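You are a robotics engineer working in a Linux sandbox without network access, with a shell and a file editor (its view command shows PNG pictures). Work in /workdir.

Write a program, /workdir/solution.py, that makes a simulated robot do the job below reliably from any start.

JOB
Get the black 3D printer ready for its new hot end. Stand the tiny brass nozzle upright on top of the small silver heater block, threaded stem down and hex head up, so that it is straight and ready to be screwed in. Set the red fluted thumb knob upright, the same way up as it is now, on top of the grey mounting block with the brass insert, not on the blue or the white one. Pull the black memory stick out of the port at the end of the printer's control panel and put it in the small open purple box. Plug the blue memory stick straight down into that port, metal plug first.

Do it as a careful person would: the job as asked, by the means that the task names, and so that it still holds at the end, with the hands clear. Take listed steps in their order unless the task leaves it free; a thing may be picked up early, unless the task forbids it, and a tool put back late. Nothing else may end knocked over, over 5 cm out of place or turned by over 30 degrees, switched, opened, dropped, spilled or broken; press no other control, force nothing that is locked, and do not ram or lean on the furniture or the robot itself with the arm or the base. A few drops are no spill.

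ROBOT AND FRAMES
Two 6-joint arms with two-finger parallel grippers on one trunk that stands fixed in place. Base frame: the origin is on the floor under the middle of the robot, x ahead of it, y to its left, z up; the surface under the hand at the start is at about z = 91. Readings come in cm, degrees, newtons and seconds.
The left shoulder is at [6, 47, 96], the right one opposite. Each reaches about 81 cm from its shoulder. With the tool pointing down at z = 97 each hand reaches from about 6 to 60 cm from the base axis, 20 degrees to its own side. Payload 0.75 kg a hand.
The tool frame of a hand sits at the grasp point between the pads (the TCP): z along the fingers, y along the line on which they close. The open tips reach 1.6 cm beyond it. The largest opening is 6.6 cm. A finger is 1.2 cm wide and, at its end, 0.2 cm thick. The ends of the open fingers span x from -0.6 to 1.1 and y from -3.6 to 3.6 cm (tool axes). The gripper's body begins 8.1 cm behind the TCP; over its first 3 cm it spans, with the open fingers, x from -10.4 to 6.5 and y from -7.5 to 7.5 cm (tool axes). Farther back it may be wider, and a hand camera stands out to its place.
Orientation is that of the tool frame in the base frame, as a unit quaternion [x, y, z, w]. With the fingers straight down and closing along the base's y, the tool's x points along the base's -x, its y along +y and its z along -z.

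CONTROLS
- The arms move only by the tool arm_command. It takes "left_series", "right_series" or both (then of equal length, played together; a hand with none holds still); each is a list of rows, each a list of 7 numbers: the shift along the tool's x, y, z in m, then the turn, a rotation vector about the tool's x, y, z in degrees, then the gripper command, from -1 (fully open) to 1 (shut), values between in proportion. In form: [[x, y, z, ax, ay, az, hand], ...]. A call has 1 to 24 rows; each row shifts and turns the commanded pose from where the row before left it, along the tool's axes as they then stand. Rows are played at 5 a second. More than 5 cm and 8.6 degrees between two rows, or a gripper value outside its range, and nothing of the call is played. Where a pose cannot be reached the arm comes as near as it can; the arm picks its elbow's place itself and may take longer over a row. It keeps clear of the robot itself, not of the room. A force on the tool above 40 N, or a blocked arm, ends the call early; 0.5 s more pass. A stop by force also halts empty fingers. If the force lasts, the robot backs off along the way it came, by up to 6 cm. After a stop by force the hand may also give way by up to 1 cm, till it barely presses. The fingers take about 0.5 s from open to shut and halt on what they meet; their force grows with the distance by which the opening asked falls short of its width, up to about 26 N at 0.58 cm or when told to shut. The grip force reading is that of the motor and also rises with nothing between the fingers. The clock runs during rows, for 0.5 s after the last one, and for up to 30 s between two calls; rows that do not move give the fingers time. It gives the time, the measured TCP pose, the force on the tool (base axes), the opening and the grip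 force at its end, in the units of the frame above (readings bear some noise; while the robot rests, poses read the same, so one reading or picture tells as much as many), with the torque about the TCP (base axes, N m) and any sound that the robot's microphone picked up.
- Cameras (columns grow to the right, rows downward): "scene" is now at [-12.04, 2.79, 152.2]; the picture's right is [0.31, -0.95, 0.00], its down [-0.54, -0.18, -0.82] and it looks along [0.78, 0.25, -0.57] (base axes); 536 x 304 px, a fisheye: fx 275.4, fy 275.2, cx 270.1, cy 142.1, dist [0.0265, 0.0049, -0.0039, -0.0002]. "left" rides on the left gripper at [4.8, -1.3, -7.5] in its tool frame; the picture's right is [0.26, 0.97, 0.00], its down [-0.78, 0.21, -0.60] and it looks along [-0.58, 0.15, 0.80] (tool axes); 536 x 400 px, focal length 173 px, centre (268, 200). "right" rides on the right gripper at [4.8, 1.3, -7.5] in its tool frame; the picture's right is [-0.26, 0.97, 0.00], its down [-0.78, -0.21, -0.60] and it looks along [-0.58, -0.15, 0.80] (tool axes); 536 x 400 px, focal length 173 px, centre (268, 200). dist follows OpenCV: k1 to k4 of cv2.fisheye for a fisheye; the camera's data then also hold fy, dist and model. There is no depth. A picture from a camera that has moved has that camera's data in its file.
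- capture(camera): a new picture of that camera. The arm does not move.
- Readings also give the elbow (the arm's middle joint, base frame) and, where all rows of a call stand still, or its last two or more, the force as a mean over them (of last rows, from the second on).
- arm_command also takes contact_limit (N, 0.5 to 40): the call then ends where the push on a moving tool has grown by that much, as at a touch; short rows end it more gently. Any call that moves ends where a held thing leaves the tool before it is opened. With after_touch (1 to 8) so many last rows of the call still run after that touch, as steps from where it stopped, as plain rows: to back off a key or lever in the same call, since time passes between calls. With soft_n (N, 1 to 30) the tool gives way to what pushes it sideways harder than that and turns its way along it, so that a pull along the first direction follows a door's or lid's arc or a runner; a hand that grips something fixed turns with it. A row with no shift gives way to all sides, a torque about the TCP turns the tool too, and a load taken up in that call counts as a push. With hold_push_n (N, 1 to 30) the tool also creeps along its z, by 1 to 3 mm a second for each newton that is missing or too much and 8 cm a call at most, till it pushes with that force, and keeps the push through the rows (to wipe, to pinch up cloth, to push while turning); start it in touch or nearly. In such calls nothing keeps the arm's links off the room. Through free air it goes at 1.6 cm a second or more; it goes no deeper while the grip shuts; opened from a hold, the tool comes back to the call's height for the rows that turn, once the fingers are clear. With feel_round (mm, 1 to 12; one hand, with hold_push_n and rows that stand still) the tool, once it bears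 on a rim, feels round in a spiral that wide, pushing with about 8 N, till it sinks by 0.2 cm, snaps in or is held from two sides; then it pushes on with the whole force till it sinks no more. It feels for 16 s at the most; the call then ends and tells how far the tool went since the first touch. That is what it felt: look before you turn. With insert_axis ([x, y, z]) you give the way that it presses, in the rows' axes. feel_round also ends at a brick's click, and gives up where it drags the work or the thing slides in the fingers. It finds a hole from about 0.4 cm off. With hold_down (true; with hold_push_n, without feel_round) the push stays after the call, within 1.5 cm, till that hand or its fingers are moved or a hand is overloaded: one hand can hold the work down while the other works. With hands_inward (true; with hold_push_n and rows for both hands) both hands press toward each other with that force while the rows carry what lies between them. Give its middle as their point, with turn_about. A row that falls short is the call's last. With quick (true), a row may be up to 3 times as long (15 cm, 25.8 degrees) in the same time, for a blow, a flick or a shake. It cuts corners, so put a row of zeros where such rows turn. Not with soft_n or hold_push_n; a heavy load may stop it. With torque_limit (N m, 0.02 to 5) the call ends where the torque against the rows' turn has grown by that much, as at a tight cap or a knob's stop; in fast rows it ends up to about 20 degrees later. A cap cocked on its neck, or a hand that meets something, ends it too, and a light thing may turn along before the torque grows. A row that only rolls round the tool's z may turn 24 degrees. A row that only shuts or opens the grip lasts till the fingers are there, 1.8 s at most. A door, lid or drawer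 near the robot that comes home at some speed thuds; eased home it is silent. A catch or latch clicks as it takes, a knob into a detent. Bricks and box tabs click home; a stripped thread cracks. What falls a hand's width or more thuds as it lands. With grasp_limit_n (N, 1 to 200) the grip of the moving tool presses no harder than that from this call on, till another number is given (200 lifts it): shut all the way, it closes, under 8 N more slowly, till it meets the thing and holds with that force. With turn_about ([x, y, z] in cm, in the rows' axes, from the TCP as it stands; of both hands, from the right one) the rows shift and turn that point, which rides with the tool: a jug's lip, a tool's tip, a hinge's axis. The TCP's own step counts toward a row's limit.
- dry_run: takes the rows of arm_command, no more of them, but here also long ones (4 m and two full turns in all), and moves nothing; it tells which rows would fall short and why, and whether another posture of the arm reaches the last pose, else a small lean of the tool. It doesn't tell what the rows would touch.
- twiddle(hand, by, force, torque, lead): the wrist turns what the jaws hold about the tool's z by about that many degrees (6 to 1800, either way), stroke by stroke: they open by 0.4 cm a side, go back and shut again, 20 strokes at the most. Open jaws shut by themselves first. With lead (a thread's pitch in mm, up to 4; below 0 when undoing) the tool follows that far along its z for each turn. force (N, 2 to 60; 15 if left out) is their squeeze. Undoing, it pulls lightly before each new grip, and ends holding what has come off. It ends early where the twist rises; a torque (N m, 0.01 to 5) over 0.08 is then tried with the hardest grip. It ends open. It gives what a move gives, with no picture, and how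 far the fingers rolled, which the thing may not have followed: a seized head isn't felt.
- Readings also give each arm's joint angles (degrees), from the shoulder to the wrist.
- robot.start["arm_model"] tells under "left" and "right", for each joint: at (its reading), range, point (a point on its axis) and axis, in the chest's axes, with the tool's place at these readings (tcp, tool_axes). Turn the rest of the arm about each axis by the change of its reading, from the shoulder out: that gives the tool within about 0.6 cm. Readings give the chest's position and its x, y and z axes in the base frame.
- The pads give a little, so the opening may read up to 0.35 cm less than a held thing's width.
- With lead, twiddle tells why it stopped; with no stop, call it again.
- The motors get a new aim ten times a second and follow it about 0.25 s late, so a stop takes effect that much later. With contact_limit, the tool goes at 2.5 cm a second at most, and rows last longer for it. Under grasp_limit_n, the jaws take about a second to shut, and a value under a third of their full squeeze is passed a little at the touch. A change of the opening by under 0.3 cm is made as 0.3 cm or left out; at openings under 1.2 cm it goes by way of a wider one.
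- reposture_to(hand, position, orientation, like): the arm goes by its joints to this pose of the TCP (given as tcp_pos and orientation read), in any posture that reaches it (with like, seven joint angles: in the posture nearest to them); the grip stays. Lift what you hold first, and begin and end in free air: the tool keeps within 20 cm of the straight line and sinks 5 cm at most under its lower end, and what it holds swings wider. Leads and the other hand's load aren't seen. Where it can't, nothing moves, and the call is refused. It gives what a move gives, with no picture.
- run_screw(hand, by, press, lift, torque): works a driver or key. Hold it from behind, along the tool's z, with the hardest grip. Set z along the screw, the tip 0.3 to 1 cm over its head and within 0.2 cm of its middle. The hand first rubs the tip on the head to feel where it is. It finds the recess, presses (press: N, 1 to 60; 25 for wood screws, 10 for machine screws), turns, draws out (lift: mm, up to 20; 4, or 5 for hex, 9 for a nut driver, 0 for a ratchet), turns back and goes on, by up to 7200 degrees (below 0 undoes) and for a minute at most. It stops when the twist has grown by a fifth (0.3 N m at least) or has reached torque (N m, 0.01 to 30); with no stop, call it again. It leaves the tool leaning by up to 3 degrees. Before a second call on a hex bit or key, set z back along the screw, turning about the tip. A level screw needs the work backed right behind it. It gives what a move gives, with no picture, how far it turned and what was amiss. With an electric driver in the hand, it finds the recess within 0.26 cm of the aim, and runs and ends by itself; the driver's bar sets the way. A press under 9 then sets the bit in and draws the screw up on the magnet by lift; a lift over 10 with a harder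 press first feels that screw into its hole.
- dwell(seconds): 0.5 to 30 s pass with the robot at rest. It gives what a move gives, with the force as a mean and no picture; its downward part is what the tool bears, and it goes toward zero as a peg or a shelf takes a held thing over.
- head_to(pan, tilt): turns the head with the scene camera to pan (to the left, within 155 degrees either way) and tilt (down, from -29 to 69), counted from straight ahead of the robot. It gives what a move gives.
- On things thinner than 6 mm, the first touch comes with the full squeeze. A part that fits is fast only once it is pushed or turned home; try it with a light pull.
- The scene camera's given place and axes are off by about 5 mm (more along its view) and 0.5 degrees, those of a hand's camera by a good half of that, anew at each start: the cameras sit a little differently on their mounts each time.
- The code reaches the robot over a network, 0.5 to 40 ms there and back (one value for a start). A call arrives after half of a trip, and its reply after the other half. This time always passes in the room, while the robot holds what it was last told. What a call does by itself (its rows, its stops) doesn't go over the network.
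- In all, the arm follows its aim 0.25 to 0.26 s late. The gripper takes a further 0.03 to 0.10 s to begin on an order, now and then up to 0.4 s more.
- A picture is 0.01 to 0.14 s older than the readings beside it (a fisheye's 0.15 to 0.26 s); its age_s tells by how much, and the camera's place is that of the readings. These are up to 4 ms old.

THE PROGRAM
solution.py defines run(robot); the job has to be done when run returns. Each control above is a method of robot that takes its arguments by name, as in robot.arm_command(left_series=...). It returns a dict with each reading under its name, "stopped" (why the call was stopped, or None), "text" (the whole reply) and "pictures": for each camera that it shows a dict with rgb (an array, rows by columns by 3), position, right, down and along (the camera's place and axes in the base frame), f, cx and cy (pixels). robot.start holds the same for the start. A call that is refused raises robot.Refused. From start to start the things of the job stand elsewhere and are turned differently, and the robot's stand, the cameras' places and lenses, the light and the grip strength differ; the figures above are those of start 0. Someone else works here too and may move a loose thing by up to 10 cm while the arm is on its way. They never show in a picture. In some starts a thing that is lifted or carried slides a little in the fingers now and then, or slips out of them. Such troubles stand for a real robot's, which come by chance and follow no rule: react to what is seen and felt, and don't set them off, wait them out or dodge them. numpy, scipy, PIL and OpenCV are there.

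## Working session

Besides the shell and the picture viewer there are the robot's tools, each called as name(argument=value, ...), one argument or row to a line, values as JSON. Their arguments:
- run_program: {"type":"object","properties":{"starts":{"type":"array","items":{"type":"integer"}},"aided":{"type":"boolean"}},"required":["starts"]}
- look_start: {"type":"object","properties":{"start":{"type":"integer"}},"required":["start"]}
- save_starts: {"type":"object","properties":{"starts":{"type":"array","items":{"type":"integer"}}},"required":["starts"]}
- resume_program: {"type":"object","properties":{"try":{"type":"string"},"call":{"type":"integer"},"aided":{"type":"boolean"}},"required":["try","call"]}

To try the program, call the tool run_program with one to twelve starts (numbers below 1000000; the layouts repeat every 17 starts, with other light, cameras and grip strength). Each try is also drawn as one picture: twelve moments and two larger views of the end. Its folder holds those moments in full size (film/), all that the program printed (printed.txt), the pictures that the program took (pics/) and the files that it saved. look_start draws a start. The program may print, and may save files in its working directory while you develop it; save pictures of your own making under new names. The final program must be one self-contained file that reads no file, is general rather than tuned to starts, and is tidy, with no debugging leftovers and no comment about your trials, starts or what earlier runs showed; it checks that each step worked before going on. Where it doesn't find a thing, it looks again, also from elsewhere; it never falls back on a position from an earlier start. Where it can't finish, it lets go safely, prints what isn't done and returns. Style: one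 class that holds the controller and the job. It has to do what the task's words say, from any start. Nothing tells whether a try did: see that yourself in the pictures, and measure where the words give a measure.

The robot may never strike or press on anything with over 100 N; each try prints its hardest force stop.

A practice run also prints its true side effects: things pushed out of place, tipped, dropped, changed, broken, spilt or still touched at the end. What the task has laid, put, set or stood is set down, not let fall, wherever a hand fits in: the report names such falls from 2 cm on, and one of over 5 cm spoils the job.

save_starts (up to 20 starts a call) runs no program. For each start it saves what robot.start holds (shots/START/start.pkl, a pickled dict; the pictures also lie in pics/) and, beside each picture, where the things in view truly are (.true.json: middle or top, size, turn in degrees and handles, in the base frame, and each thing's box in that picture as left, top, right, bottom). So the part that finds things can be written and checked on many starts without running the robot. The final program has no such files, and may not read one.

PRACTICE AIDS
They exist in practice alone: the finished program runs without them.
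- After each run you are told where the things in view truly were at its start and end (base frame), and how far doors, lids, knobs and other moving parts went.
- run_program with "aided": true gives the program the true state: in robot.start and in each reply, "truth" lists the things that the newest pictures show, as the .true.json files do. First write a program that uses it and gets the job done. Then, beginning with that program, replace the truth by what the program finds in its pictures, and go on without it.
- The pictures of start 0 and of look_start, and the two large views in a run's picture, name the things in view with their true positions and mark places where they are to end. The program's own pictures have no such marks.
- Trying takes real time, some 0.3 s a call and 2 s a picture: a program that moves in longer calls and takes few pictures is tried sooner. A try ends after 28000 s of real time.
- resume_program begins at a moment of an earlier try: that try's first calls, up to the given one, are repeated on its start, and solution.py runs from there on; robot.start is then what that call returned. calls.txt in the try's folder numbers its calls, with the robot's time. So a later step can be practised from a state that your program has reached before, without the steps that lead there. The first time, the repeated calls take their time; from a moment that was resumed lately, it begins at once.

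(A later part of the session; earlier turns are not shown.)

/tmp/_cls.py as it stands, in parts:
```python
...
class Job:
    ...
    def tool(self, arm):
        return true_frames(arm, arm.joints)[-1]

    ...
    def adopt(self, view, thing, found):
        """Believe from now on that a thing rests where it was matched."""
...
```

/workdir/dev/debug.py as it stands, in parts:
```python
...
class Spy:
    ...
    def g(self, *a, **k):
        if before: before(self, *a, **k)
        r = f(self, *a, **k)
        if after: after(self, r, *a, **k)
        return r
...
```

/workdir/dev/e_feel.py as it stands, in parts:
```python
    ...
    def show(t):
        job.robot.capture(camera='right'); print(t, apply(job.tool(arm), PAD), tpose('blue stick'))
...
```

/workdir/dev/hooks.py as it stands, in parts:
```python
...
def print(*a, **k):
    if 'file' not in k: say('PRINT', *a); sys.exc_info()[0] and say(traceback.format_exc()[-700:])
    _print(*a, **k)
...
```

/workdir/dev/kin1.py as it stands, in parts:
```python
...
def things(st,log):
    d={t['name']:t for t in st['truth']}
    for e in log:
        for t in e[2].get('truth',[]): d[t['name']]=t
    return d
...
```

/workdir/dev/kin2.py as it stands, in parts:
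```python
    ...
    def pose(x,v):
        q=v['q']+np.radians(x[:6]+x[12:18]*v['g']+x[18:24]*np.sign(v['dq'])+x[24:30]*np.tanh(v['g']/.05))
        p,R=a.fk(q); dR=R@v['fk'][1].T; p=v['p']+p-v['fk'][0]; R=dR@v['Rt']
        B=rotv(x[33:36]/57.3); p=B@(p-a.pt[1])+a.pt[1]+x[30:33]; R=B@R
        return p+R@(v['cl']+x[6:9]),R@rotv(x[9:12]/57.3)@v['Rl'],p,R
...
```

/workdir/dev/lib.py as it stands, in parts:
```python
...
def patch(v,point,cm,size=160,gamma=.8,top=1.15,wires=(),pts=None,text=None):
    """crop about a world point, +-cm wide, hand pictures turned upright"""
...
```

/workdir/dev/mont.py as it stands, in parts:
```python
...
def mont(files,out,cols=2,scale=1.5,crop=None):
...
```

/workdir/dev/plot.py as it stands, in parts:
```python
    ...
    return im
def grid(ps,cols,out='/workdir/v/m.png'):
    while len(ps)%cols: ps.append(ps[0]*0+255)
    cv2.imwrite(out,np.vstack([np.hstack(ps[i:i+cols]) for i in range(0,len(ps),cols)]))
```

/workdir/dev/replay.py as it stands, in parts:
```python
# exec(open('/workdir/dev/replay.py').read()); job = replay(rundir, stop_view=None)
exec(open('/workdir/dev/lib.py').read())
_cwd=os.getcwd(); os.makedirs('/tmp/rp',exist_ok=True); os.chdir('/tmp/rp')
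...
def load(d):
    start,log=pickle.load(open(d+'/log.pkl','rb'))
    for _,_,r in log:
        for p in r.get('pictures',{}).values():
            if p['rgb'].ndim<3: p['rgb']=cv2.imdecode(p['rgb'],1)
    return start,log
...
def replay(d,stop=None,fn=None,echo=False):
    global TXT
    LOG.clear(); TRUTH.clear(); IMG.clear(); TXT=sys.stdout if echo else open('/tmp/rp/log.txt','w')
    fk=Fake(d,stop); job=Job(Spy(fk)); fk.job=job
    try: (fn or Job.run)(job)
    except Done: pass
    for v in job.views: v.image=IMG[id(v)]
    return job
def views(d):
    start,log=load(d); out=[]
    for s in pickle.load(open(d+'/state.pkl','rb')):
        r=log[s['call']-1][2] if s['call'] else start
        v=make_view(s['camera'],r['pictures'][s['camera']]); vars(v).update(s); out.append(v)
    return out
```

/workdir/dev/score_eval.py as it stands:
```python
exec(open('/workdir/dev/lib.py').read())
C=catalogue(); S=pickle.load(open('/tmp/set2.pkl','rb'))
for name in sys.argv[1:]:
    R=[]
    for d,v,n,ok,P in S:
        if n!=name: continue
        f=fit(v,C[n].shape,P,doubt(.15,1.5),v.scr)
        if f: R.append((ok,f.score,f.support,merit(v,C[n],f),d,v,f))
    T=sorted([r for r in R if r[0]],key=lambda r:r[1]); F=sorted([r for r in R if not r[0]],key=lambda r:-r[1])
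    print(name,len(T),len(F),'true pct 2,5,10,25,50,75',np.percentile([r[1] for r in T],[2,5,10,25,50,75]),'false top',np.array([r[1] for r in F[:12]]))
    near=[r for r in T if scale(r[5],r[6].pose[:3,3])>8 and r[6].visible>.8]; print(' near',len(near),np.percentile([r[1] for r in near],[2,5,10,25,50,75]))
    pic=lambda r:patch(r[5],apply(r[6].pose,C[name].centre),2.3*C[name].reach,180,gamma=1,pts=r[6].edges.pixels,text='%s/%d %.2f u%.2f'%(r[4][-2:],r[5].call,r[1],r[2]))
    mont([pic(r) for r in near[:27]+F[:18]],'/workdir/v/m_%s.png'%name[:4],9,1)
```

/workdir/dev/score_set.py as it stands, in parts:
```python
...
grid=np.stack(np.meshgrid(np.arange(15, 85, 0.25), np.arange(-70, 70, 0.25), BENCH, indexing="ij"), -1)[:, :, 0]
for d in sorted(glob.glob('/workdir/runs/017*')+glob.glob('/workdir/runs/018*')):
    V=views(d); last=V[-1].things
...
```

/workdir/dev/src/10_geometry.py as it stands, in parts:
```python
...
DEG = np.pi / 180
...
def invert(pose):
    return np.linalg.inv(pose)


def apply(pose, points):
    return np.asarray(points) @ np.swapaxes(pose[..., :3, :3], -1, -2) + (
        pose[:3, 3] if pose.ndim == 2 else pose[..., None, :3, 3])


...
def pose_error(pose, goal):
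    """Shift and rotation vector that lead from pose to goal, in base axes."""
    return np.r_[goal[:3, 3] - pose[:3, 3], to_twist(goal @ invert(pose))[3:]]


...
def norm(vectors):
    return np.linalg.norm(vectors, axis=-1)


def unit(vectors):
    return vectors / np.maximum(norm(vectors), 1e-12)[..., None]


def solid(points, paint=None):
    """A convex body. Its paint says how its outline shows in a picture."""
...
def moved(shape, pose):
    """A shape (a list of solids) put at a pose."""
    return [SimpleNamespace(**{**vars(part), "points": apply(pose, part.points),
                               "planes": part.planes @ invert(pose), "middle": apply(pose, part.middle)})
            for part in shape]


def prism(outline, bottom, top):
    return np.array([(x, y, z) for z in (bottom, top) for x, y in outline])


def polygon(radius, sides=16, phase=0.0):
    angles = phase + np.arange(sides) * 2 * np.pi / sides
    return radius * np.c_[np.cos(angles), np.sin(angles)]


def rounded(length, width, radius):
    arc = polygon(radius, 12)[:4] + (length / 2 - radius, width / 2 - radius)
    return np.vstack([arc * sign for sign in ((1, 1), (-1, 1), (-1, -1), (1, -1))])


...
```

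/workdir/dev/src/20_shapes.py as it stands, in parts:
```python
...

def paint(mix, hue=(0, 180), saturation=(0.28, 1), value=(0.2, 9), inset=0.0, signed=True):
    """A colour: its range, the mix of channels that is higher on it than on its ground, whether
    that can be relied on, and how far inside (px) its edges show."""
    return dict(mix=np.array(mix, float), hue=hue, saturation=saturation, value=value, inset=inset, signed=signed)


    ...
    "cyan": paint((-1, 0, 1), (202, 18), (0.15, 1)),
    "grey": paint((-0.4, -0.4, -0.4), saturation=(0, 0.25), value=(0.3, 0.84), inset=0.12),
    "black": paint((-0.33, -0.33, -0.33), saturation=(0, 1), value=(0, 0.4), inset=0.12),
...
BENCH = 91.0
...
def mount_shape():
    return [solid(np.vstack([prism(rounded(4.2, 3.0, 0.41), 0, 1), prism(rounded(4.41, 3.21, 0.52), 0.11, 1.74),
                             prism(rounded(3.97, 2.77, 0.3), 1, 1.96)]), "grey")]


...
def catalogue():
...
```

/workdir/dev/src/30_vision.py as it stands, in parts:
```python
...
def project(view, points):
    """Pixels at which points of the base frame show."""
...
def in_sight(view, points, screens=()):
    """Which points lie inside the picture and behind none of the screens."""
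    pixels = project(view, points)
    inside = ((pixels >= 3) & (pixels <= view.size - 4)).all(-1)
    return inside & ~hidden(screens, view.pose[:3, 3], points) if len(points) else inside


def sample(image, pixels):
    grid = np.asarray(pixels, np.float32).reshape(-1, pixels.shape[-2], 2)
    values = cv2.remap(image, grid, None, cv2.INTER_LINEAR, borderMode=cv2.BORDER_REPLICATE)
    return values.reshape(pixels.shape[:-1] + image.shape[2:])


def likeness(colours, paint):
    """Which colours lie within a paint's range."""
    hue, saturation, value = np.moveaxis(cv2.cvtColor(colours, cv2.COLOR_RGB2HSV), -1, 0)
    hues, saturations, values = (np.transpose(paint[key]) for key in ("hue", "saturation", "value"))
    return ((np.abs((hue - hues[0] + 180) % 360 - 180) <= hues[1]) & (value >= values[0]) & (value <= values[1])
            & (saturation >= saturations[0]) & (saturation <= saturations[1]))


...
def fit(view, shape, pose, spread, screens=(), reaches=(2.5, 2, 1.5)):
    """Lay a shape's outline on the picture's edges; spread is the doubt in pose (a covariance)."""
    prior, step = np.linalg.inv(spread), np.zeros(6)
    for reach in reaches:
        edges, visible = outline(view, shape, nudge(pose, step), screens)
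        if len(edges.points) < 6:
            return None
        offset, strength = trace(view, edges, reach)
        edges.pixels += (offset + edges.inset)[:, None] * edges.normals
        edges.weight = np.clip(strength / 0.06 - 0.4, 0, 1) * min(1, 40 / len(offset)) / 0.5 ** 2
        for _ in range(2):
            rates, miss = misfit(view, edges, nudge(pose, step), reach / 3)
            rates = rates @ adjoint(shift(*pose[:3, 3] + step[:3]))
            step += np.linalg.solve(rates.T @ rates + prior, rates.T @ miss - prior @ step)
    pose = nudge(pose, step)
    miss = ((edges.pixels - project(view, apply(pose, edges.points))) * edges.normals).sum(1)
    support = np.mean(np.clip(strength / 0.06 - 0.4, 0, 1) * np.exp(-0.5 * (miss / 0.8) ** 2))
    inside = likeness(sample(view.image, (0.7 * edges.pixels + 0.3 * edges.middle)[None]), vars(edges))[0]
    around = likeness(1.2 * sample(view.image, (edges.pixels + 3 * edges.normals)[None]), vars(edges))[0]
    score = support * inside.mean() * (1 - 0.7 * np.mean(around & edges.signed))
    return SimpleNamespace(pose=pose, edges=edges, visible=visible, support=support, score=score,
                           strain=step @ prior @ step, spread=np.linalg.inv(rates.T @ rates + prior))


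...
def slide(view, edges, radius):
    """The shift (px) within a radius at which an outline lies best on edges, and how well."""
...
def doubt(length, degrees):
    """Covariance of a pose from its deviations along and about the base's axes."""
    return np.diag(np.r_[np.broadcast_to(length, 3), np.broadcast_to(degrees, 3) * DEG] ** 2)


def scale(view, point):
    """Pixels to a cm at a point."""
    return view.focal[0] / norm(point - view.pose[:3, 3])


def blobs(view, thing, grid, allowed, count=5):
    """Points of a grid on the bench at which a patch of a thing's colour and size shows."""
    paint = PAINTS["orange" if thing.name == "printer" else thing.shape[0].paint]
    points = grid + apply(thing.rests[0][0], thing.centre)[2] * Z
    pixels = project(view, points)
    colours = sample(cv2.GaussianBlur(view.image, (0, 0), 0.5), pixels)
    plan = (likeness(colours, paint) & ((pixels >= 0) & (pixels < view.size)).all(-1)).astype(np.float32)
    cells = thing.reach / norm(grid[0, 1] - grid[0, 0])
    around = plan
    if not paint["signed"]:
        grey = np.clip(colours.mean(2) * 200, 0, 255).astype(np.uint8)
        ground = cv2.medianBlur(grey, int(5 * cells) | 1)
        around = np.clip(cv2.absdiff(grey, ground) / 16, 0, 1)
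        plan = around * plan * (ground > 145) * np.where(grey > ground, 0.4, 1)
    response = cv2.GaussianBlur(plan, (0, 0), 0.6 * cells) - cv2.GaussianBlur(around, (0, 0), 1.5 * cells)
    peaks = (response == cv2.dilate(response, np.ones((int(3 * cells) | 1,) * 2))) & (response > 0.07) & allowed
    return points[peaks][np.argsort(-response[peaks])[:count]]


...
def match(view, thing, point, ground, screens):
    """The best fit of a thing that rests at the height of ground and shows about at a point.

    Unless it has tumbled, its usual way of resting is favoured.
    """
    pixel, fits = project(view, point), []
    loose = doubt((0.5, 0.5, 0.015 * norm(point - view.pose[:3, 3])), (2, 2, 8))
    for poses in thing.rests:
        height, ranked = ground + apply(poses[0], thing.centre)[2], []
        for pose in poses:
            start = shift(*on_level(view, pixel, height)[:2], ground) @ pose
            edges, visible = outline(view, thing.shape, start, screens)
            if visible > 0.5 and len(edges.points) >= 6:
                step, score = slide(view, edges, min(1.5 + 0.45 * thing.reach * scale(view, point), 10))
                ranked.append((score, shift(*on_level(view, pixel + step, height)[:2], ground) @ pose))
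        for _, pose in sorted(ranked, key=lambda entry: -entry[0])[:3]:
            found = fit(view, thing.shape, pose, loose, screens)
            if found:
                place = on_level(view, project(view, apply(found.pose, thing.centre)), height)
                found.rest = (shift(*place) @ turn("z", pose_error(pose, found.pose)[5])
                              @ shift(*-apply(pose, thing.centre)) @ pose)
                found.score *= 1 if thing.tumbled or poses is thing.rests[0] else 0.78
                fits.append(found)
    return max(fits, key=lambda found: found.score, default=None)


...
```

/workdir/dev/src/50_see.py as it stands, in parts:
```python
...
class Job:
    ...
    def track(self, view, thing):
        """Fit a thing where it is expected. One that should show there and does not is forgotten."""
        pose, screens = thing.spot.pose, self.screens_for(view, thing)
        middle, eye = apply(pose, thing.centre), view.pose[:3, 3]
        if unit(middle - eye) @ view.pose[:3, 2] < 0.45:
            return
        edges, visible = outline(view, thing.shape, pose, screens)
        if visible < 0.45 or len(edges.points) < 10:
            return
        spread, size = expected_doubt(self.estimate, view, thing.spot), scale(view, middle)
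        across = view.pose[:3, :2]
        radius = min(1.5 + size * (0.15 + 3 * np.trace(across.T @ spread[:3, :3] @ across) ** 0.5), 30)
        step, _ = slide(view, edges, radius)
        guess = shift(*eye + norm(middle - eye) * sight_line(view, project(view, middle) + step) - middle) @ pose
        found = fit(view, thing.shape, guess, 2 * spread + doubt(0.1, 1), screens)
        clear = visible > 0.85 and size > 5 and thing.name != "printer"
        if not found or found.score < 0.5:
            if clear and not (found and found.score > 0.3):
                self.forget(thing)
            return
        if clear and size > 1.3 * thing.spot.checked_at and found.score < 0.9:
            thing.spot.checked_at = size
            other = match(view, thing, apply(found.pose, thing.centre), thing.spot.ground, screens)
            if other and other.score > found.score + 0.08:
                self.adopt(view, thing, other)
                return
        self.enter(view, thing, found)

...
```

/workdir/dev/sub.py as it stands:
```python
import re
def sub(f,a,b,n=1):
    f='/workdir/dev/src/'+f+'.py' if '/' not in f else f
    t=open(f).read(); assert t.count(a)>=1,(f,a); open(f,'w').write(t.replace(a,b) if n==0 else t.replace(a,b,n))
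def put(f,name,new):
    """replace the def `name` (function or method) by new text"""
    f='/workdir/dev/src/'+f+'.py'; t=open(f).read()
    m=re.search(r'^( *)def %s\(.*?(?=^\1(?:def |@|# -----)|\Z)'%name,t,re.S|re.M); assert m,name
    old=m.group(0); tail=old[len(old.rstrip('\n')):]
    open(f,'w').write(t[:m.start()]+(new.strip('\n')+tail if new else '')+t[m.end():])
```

```bash
cd /workdir && cp -r dev/src dev/bak3 && python3 - <<'E'
exec(open('dev/sub.py').read())
sub('20_shapes','''value=(0.2, 9), inset=0.0, signed=True):
    """A colour: its range, the mix of channels that is higher on it than on its ground, whether
    that can be relied on, and how far inside (px) its edges show."""
    return dict(mix=np.array(mix, float), hue=hue, saturation=saturation, value=value, inset=inset, signed=signed)''',
'''value=(0.2, 9), inset=0.0, signed=True, shady=False):
    """A colour: its range, the mix of channels that is higher on it than on its ground, whether that
    can be relied on, how far inside (px) its edges show, and whether a shadow on the bench looks like it."""
    return dict(mix=np.array(mix, float), hue=hue, saturation=saturation, value=value,
                inset=inset, signed=signed, shady=shady)''')
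sub('20_shapes','value=(0.3, 0.84), inset=0.12)','value=(0.3, 0.84), inset=0.12, shady=True)')
sub('20_shapes','''prism(rounded(3.97, 2.77, 0.3), 1, 1.96)]), "grey")]''','''prism(rounded(3.97, 2.77, 0.3), 1, 1.96)]), "grey"),
            solid(prism(polygon(0.44, 12), 1.97, 2.1), "brass")]''')
sub('30_vision','''    support = np.mean(np.clip(strength / 0.06 - 0.4, 0, 1) * np.exp(-0.5 * (miss / 0.8) ** 2))
''','''    ground = sample(view.image, (edges.pixels + 3 * edges.normals)[None])
    light = float(np.clip(np.median(ground), 0.55, 1)) if edges.shady.any() else 1.0
    support = np.mean(np.clip(strength / light / 0.06 - 0.4, 0, 1) * np.exp(-0.5 * (miss / 0.8) ** 2))
''')
sub('30_vision','likeness(1.2 * sample(view.image, (edges.pixels + 3 * edges.normals)[None]), vars(edges))[0]','likeness(1.2 / light * ground, vars(edges))[0]')
sub('30_vision','''            if found:
                place = on_level''','''            if found and found.visible > 0.45:
                place = on_level''')
E
python3 dev/score_eval.py "grey block"; for d in runs/017* runs/018*; do echo -n "${d:5}: "; grep -h "\] find \|==== st\|==== plug" $d/log.txt | sed 's/==== //; s/ find / /' | tr '\n' ' '; echo; done
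```

```text
grey block 349 103 true pct 2,5,10,25,50,75 [0.45 0.59 0.66 0.75 0.82 0.89] false top [0.92 0.78 0.76 0.72 0.69 0.69 0.61 0.61 0.59 0.58 0.56 0.51]
 near 106 [0.61 0.65 0.68 0.74 0.82 0.87]
017_start20: [15] heater 0.73 [21] stand [42] stand [63] stow [93] plug [120] plug 
017_start21: [15] heater 0.73 [19] stand [42] stand [65] stow [91] plug 
017_start25: [15] stand [40] stand [64] stow [93] plug 
017_start26: [15] heater 0.71 [21] stand [45] stand [68] stow [101] plug 
017_start28: [15] heater 0.63 [22] stand [43] stand [67] stow [67] box 0.72 [98] plug [176] plug 
017_start29: [15] heater 0.69 [21] stand [46] stand [68] stow [91] plug 
017_start30: [15] stand [25] heater 0.00 [58] stand [69] nozzle 0.50 [71] stand [71] heater 0.41 [104] stand [129] stow [158] plug 
017_start31: [16] heater 0.70 [24] stand [40] heater 0.65 [56] stand [80] stow [83] stow [109] plug 
017_start32: [16] heater 0.65 [24] stand [36] heater 0.50 [77] stand [88] grey block 0.50 [111] stow [135] plug 
017_start33: [15] stand [40] grey block 0.62 [46] stand [68] stow [95] plug 
017_start34: [15] heater 0.00 [31] nozzle 0.71 [35] stand [55] stand [81] stow [106] plug 
017_start39: [16] heater 0.67 [23] stand [46] stand [67] stow [95] plug 
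018_start40: [16] heater 0.49 [24] stand [45] grey block 0.70 [51] stand [76] stow [106] plug [113] blue stick 0.61 
018_start41: [15] heater 0.61 [17] stand [38] stand [60] stow [89] plug [93] blue stick 0.00 
018_start42: [16] stand [35] stand [54] stow [81] plug 
018_start43: [15] stand [34] stand [56] stow [83] plug [202] plug [272] plug 
018_start44: [15] stand [39] stand [60] stow [89] plug 
018_start45: [16] heater 0.57 [44] stand [55] stand [68] stand [80] heater 0.50 [128] stand [153] stow [176] plug 
018_start46: [15] heater 0.66 [21] stand [41] stand [61] stow [85] plug 
018_start47: [15] stand [37] stand [58] stow [85] plug 
018_start48: [15] heater 0.00 [23] stand [45] stand [69] stow [93] plug 
018_start49: [15] heater 0.67 [22] stand [44] stand [65] stow [90] plug 
018_start50: [15] heater 0.74 [21] stand [36] heater 0.61 [53] grey block 0.64 [59] stand [74] grey block 0.00 [123] knob 0.00 [125] stand [125] grey block 0.43 [153] stow [179] plug 
018_start51: [15] heater 0.55 [17] stand [33] heater 0.68 [50] stand [76] stow [103] plug [132] plug 
```

```bash
cd /workdir && cat > dev/why.py <<'E'
# why.py THING RUN:FROM:TO ...
exec(open('/workdir/dev/replay.py').read())
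C=catalogue(); n=sys.argv[1]; T=C[n]; ims=[]
grid=np.stack(np.meshgrid(np.arange(15, 85, 0.25), np.arange(-70, 70, 0.25), BENCH, indexing="ij"), -1)[:, :, 0]
for a in sys.argv[2:]:
    run,lo,hi=a.split(':'); d=glob.glob('/workdir/runs/'+run.replace('/','_start'))[0]; V=views(d)
    P=next((v.things[n] for v in V if v.call>=int(hi) and n in v.things),None)
    for v in V:
        if not int(lo)<=v.call<=int(hi): continue
        poses=dict(v.things)
        if v.load: poses[v.load[0]]=v.tool@v.load[1]
        scr=v.screens+[p for m,Q in poses.items() if m!=n for p in moved(C[m].body,Q)]
        m=apply(P,T.centre)
        if not(in_sight(v,m[None])[0] and unit(m-v.pose[:3,3])@v.pose[:3,2]>.3): continue
        f=fit(v,T.shape,P,doubt(.3,2),scr,(4,2.5,2,1.5)); B=blobs(v,T,grid,grid[...,0]>0,30)
        k=[i for i,p in enumerate(B) if norm((p-m)[:2])<1.5]; g=match(v,T,B[k[0]] if k else m,BENCH,scr)
        im=patch(v,m,2.6*T.reach,180,gamma=1,pts=f and f.edges.pixels,text='%s/%d k%.0f b%s'%(run[-2:],v.call,scale(v,m),k[:1]))
        cv2.putText(im,'f%s m%s %s'%(f and '%.2f v%.1f'%(f.score,f.visible),g and '%.2f'%g.score,n in v.things and '%.1f %.0f'%(norm((v.things[n]-P)[:3,3]),pose_error(P,v.things[n])[5]/DEG)),(2,174),0,.36,(255,0,255),1)
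        ims.append(im)
mont(ims,'/workdir/v/m.png',9,1)
E
python3 dev/why.py heater 017/30:0:45 018/45:0:44 017/32:24:60 018/48:0:23
```

```text
(no output)
```

View /workdir/v/m.png

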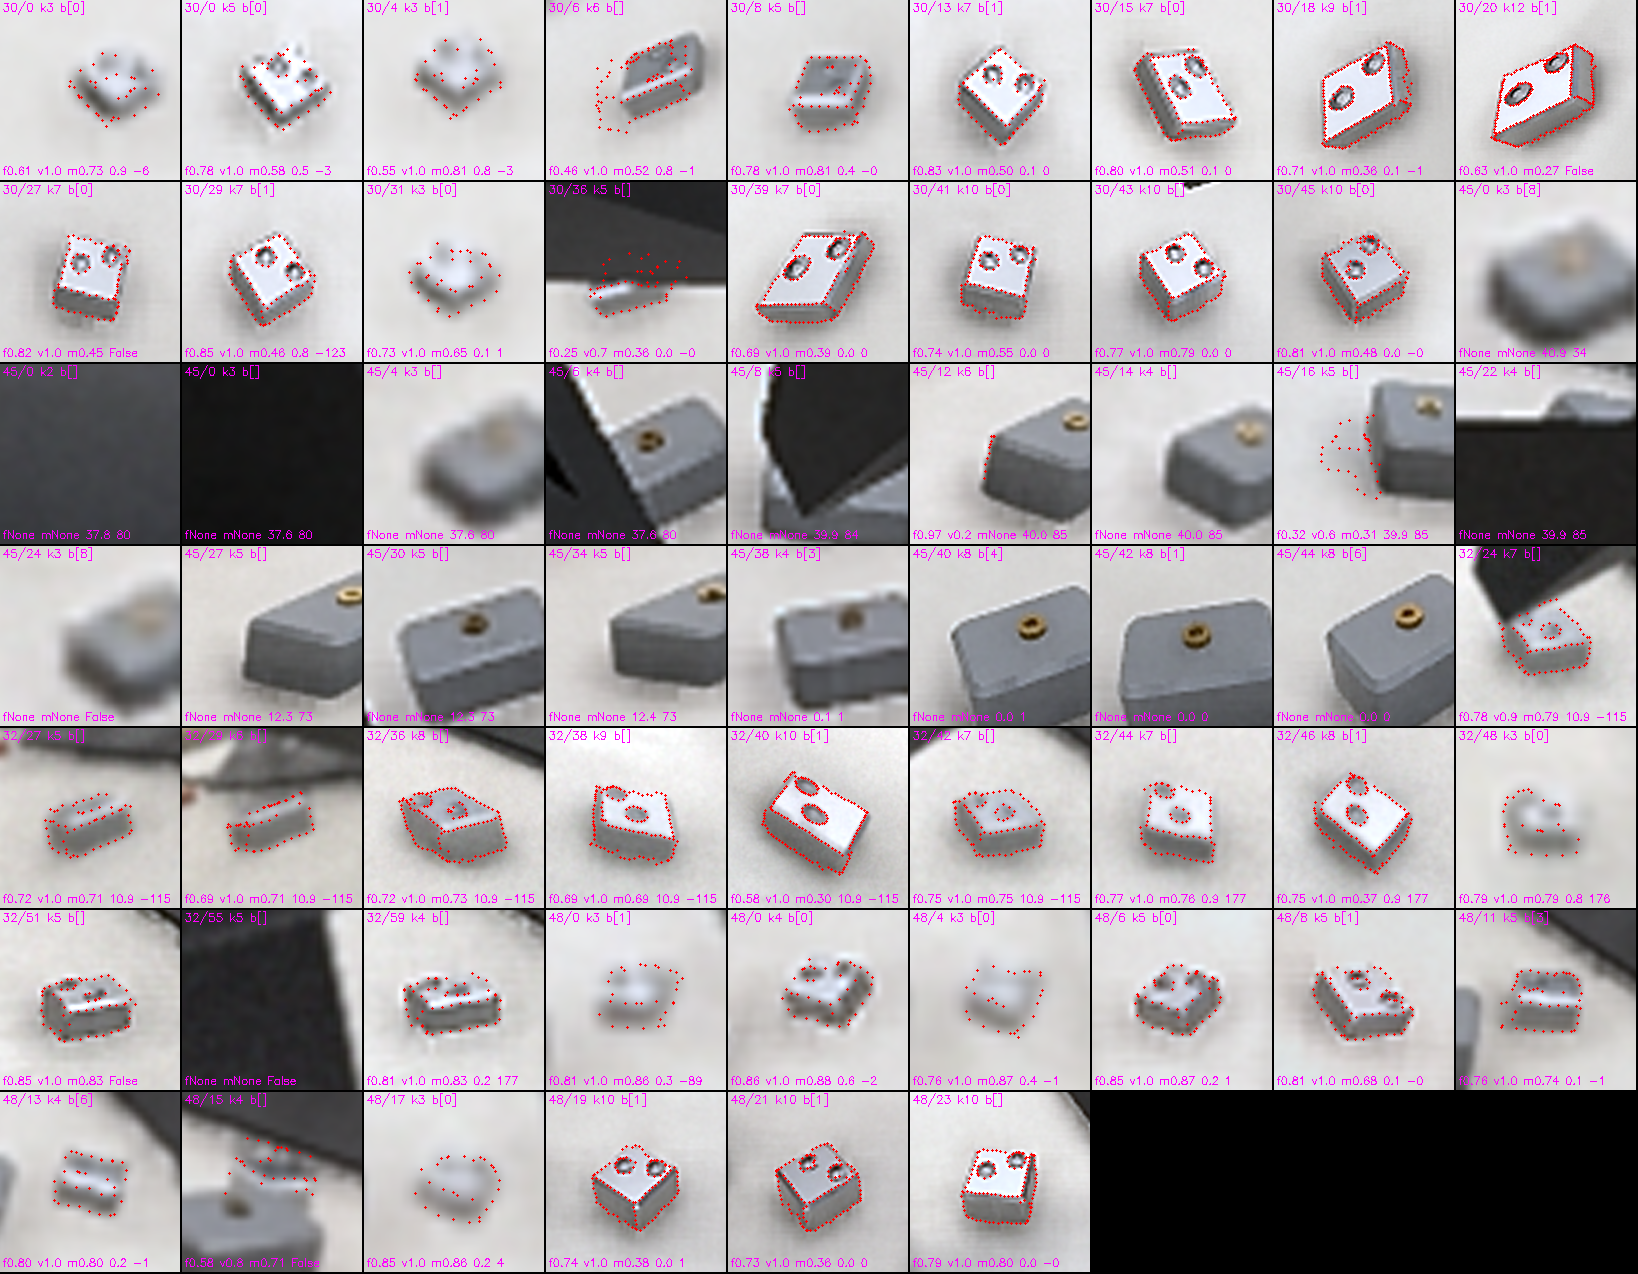

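```bash
cd /workdir && cat > dev/heat_set.py <<'E'
exec(open('/workdir/dev/replay.py').read())
C=catalogue(); out=[]; n='heater'; T=C[n]
grid=np.stack(np.meshgrid(np.arange(15, 85, 0.25), np.arange(-70, 70, 0.25), BENCH, indexing="ij"), -1)[:, :, 0]
for d in sorted(glob.glob('/workdir/runs/017*')+glob.glob('/workdir/runs/018*')):
    V=views(d); last=V[-1].things; cnt=0
    x,y,_=np.moveaxis(apply(invert(last['printer']),grid),-1,0)
    allowed=(((y > -1.5) & (x < 4)) | (y > 5.5) | (x < -6)) & np.any([norm(grid-(6,s,96))<76 for s in(47,-47)],0)
    for k,v in enumerate(V):
        if k<4 or v.camera=='scene' or v.truth.get('nozzle',{}).get('centre',[0,0,0])[2]>92.9 and not v.load or v.call>75: continue
        poses=dict(v.things)
        if v.load: poses[v.load[0]]=v.tool@v.load[1]
        if n in poses and norm(poses[n][:2,3]-last[n][:2,3])>2: del poses[n]
        t=v.truth.get(n)
        if not t or norm(last[n][:2,3]-t['centre'][:2])>1.2: continue
        P=last[n]; m=apply(P,T.centre)
        v.scr=v.screens+[p for q,Q in poses.items() if q!=n for p in moved(C[q].body,Q)]
        if unit(m-v.pose[:3,3])@v.pose[:3,2]<.45 or scale(v,m)<4.5: continue
        f=fit(v,T.shape,P,doubt(.3,2),v.scr,(4,2.5,2,1.5))
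        if f and f.visible>.9 and f.score>.55 and cnt<7:
            cnt+=1; v.image=v.image.astype(np.float16); out.append((d[14:],v,f.pose,f.score,np.packbits(allowed)))
pickle.dump(out,open('/tmp/heat.pkl','wb')); print(len(out))
E
python3 dev/heat_set.py; cat > dev/heat_eval.py <<'E'
exec(open('/workdir/dev/lib.py').read())
T=catalogue()['heater']; S=pickle.load(open('/tmp/heat.pkl','rb'))
grid=np.stack(np.meshgrid(np.arange(15, 85, 0.25), np.arange(-70, 70, 0.25), BENCH, indexing="ij"), -1)[:, :, 0]
for s in S: s[1].image=s[1].image.astype(np.float32)
SRC=open('/workdir/dev/src/30_vision.py').read()
def ev(tag,*subs,do_match=False,show=False):
    code=SRC
    for a,b in subs: assert a in code,a; code=code.replace(a,b)
    exec(code,globals()); R=[]; t=time.time(); ims=[]
    for d,v,P,sc,al in S:
        al=np.unpackbits(al)[:grid[...,0].size].reshape(grid.shape[:2])>0; m=apply(P,T.centre)
        B=blobs(v,T,grid,al,5); e=norm((B-m)[:,:2]) if len(B) else np.array([9.]); k=e.argmin(); ok=0
        if e[k]<1.8 and do_match:
            g=match(v,T,B[k],BENCH,v.scr); ok=bool(g) and norm((g.rest-P)[:2,3])<.45 and g.score>sc-.12
        R.append((e[k]<1.8,k,e[k],ok,scale(v,m),len(B)))
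        if show and (e[k]>=1.8 or do_match and not ok): ims.append(patch(v,m,4,180,gamma=1,pts=project(v,B),text='%s/%d k%.0f e%.1f'%(d[-2:],v.call,scale(v,m),e[k])))
    R=np.array(R,float); h=R[:,0]>0; near=R[:,4]>7
    print('%-12s found %.2f (near %.2f) rank %.2f err50/90 %s matched %.2f (near %.2f) blobs %.1f t %.0f'%(tag,h.mean(),h[near].mean(),R[h,1].mean(),np.percentile(R[h,2],[50,90]),R[:,3].mean(),R[near,3].mean(),R[:,5].mean(),time.time()-t),flush=True)
    if ims: mont(ims[:36],'/workdir/v/m.png',9,1)
E
cat > /tmp/t6.py <<'E'
exec(open('/workdir/dev/heat_eval.py').read())
ev('base',do_match=True)
ev('radius',("min(1.5 + 0.45 * thing.reach * scale(view, point), 10)","min(1.5 + 1.0 * thing.reach * scale(view, point), 14)"),do_match=True)
ev('w1',("np.where(grey > ground, 0.4, 1)","1"))
ev('g120',("ground > 145","ground > 120"))
ev('w1g120',("np.where(grey > ground, 0.4, 1)","1"),("ground > 145","ground > 120"),show=True)
E
python3 /tmp/t6.py
```

```text
Traceback (most recent call last):
  File "/workdir/dev/heat_set.py", line 12, in <module>
    if n in poses and norm(poses[n][:2,3]-last[n][:2,3])>2: del poses[n]
                                          ~~~~^^^
KeyError: 'heater'
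Traceback (most recent call last):
  File "/tmp/t6.py", line 1, in <module>
    exec(open('/workdir/dev/heat_eval.py').read())
    ~~~~^^^^^^^^^^^^^^^^^^^^^^^^^^^^^^^^^^^^^^^^^^
  File "<string>", line 2, in <module>
FileNotFoundError: [Errno 2] No such file or directory: '/tmp/heat.pkl'
```

```bash
cd /workdir && sed -i "s/V=views(d); last=V\[-1\].things; cnt=0/V=views(d); last={k:p for v in V for k,p in v.things.items()}; cnt=0/" dev/heat_set.py && python3 dev/heat_set.py && python3 /tmp/t6.py
```

```text
160
base         found 0.89 (near 0.92) rank 0.39 err50/90 [1.49 1.68] matched 0.16 (near 0.04) blobs 4.9 t 15
radius       found 0.89 (near 0.92) rank 0.39 err50/90 [1.49 1.68] matched 0.63 (near 0.47) blobs 4.9 t 18
w1           found 0.91 (near 0.97) rank 0.34 err50/90 [1.35 1.59] matched 0.00 (near 0.00) blobs 5.0 t 5
g120         found 0.89 (near 0.92) rank 0.57 err50/90 [1.48 1.69] matched 0.00 (near 0.00) blobs 4.9 t 5
w1g120       found 0.90 (near 0.97) rank 0.48 err50/90 [1.35 1.59] matched 0.00 (near 0.00) blobs 5.0 t 5
```

View /workdir/v/m.png

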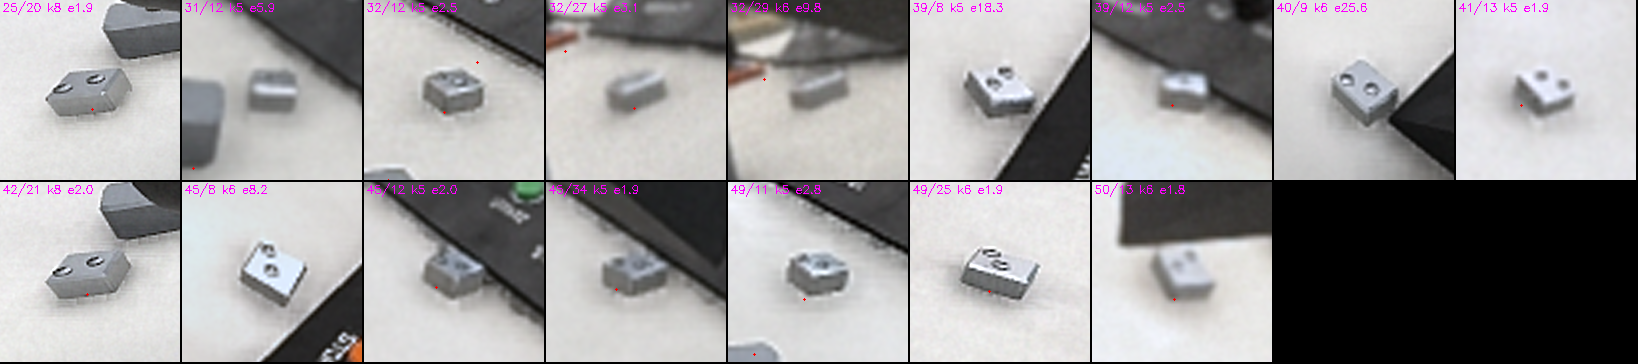

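```bash
cd /workdir && cat > /tmp/t6.py <<'E'
exec(open('/workdir/dev/heat_eval.py').read())
def sh(k): return ("    return points[peaks][np.argsort","    points = points + %s * unit((points - view.pose[:3, 3]) * (1, 1, 0))\n    return points[peaks][np.argsort"%k)
rad=lambda k,m:("min(1.5 + 0.45 * thing.reach * scale(view, point), 10)","min(1.5 + %s * thing.reach * scale(view, point), %s)"%(k,m))
w1=("np.where(grey > ground, 0.4, 1)","1")
ev('1.4',sh(1.4),do_match=True)
ev('1.25w1',sh(1.25),w1,do_match=True)
ev('1.4 r.7',sh(1.4),rad(.7,10),do_match=True)
ev('1.25w1 r.7',sh(1.25),w1,rad(.7,10),do_match=True,show=True)
E
python3 /tmp/t6.py
```

```text
1.4          found 0.96 (near 0.97) rank 0.39 err50/90 [0.52 1.14] matched 0.76 (near 0.76) blobs 4.9 t 17
1.25w1       found 0.97 (near 0.99) rank 0.32 err50/90 [0.53 1.11] matched 0.78 (near 0.79) blobs 5.0 t 18
1.4 r.7      found 0.96 (near 0.97) rank 0.39 err50/90 [0.52 1.14] matched 0.86 (near 0.88) blobs 4.9 t 18
1.25w1 r.7   found 0.97 (near 0.99) rank 0.32 err50/90 [0.53 1.11] matched 0.88 (near 0.89) blobs 5.0 t 18
```

View /workdir/v/m.png

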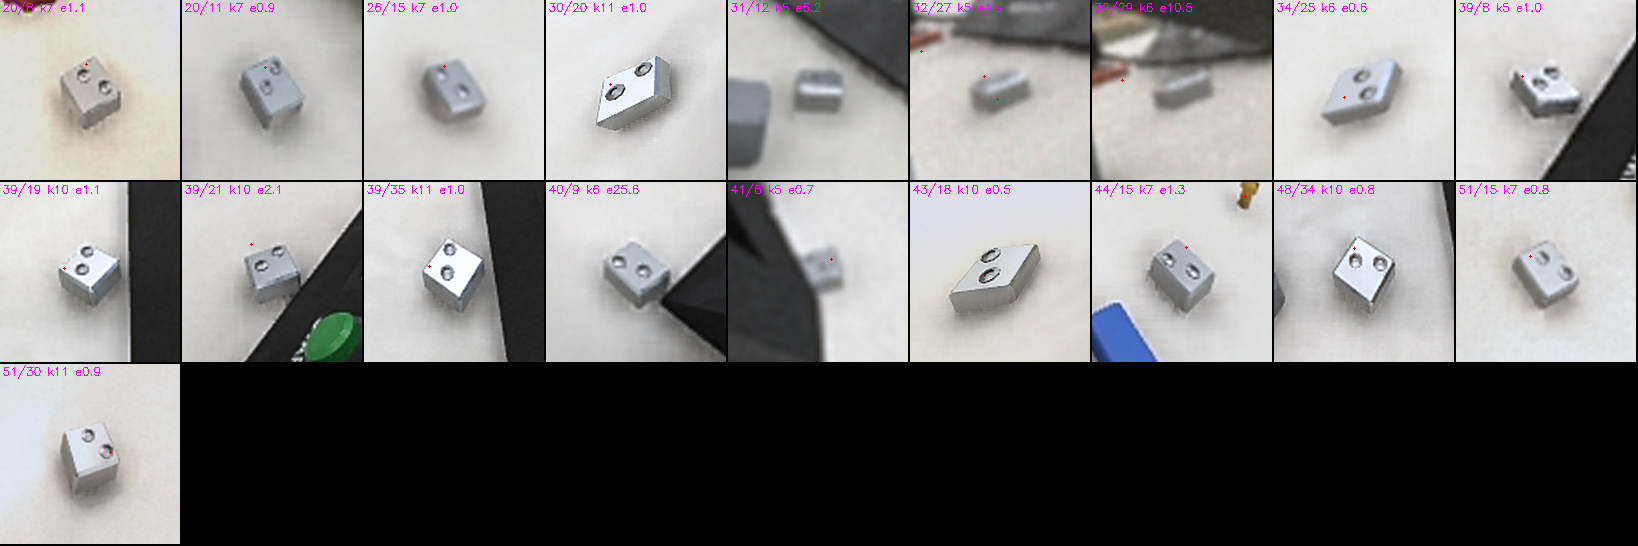

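```bash
cd /workdir && cat > /tmp/t6.py <<'E'
exec(open('/workdir/dev/heat_eval.py').read())
def sh(k): return ("    return points[peaks][np.argsort","    points = points + %s * unit(points - view.pose[:3, 3]) * (1, 1, 0)\n    return points[peaks][np.argsort"%k)
rad=lambda k,m:("min(1.5 + 0.45 * thing.reach * scale(view, point), 10)","min(1.5 + %s * thing.reach * scale(view, point), %s)"%(k,m))
w1=("np.where(grey > ground, 0.4, 1)","1")
ev('1.6 r.7',sh(1.6),w1,rad(.7,10),do_match=True)
ev('1.9 r.7',sh(1.9),w1,rad(.7,10),do_match=True)
ev('1.6 r.9',sh(1.6),w1,rad(.9,12),do_match=True)
E
python3 /tmp/t6.py
```

```text
1.6 r.7      found 0.97 (near 0.99) rank 0.32 err50/90 [0.62 1.06] matched 0.93 (near 0.91) blobs 5.0 t 19
1.9 r.7      found 0.96 (near 0.99) rank 0.33 err50/90 [0.56 1.06] matched 0.89 (near 0.89) blobs 5.0 t 18
1.6 r.9      found 0.97 (near 0.99) rank 0.32 err50/90 [0.62 1.06] matched 0.96 (near 0.96) blobs 5.0 t 19
```

```bash
cd /workdir && python3 - <<'E'
exec(open('dev/sub.py').read())
sub('30_vision','''        plan = around * plan * (ground > 145) * np.where(grey > ground, 0.4, 1)
''','''        plan = around * plan * (ground > 145)
        points += 1.6 * unit(points - view.pose[:3, 3]) * (1, 1, 0)
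''')
sub('30_vision','''    """Points of a grid on the bench at which a patch of a thing's colour and size shows."""''','''    """Points of a grid on the bench at which a patch of a thing's colour and size shows.

    Bright metal stands out only by its near side, so its middle is put beyond the patch.
    """''')
sub('30_vision','''                step, score = slide(view, edges, min(1.5 + 0.45 * thing.reach * scale(view, point), 10))
''','''                stray = thing.reach * (0.45 if edges.signed.all() else 0.9)
                step, score = slide(view, edges, min(1.5 + stray * scale(view, point), 12))
''')
sub('50_see','''                self.adopt(view, thing, other)
                return
''','''                trust = thing.merit
                self.adopt(view, thing, other)
                thing.merit = max(thing.merit, trust)
                return
''')
E
cat > dev/det_eval.py <<'E'
exec(open('/workdir/dev/replay.py').read())
C=catalogue(); names=sys.argv[1:]; R={n:[] for n in names}; ims=[]
grid=np.stack(np.meshgrid(np.arange(15, 85, 0.25), np.arange(-70, 70, 0.25), BENCH, indexing="ij"), -1)[:, :, 0]
for d in sorted(glob.glob('/workdir/runs/017*')+glob.glob('/workdir/runs/018*')):
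    V=views(d); last=V[-1].things
    x,y,_=np.moveaxis(apply(invert(last['printer']),grid),-1,0)
    allowed=(((y > -1.5) & (x < 4)) | (y > 5.5) | (x < -6)) & np.any([norm(grid-(6,s,96))<76 for s in(47,-47)],0)
    for n in names:
      T=C[n]; cnt=0
      for k,v in list(enumerate(V))[::-1]:
        t=v.truth.get(n)
        if k<6 or v.camera=='scene' or n not in v.things or not t or t['centre'][2]>92.5 or cnt>=4: continue
        poses=dict(v.things); P=poses[n]; m=apply(P,T.centre)
        if v.load: poses[v.load[0]]=v.tool@v.load[1]
        if norm(m[:2]-t['centre'][:2])>1.2 or unit(m-v.pose[:3,3])@v.pose[:3,2]<.45 or scale(v,m)<5.5: continue
        scr=v.screens+[p for q,Q in poses.items() if q!=n for p in moved(C[q].body,Q)]
        f=fit(v,T.shape,P,doubt(.2,2),scr)
        if not f or f.visible<.85: continue
        cnt+=1; B=blobs(v,T,grid,allowed); e=norm((B-m)[:,:2]) if len(B) else np.array([9.]); j=e.argmin()
        g=match(v,T,B[j],BENCH,scr) if e[j]<3 else None
        ok=bool(g) and norm((apply(g.rest,T.centre)-m)[:2])<.6 and g.score>f.score-.12
        R[n].append((e[j]<3,e[j],ok,f.score))
        if not ok: ims.append(patch(v,m,3*T.reach+1,180,gamma=1,pts=np.vstack([project(v,B)]+([g.edges.pixels] if g else [])),text='%s/%d k%.0f e%.1f f%.2f'%(d[-2:],v.call,scale(v,m),e[j],f.score)))
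for n in names:
    r=np.array(R[n],float); print(n,len(r),'blob %.2f'%r[:,0].mean(),'err',np.percentile(r[:,1],[50,90]),'matched %.2f'%r[:,2].mean(),'score',np.percentile(r[:,3],[2,10,50]))
if ims: mont(ims[:45],'/workdir/v/m.png',9,1)
E
python3 dev/det_eval.py "grey block" heater knob box nozzle "blue stick"
```

```text
grey block 96 blob 0.93 err [1.54 2.89] matched 0.38 score [0.54 0.68 0.83]
heater 96 blob 0.91 err [0.6  1.43] matched 0.82 score [0.52 0.64 0.73]
knob 77 blob 1.00 err [0.11 0.22] matched 1.00 score [0.89 0.92 0.94]
box 73 blob 1.00 err [0.9  1.91] matched 0.95 score [0.66 0.73 0.89]
nozzle 87 blob 1.00 err [0.21 0.7 ] matched 0.94 score [0.75 0.82 0.96]
blue stick 90 blob 1.00 err [0.24 0.64] matched 0.88 score [0.71 0.76 0.85]
```

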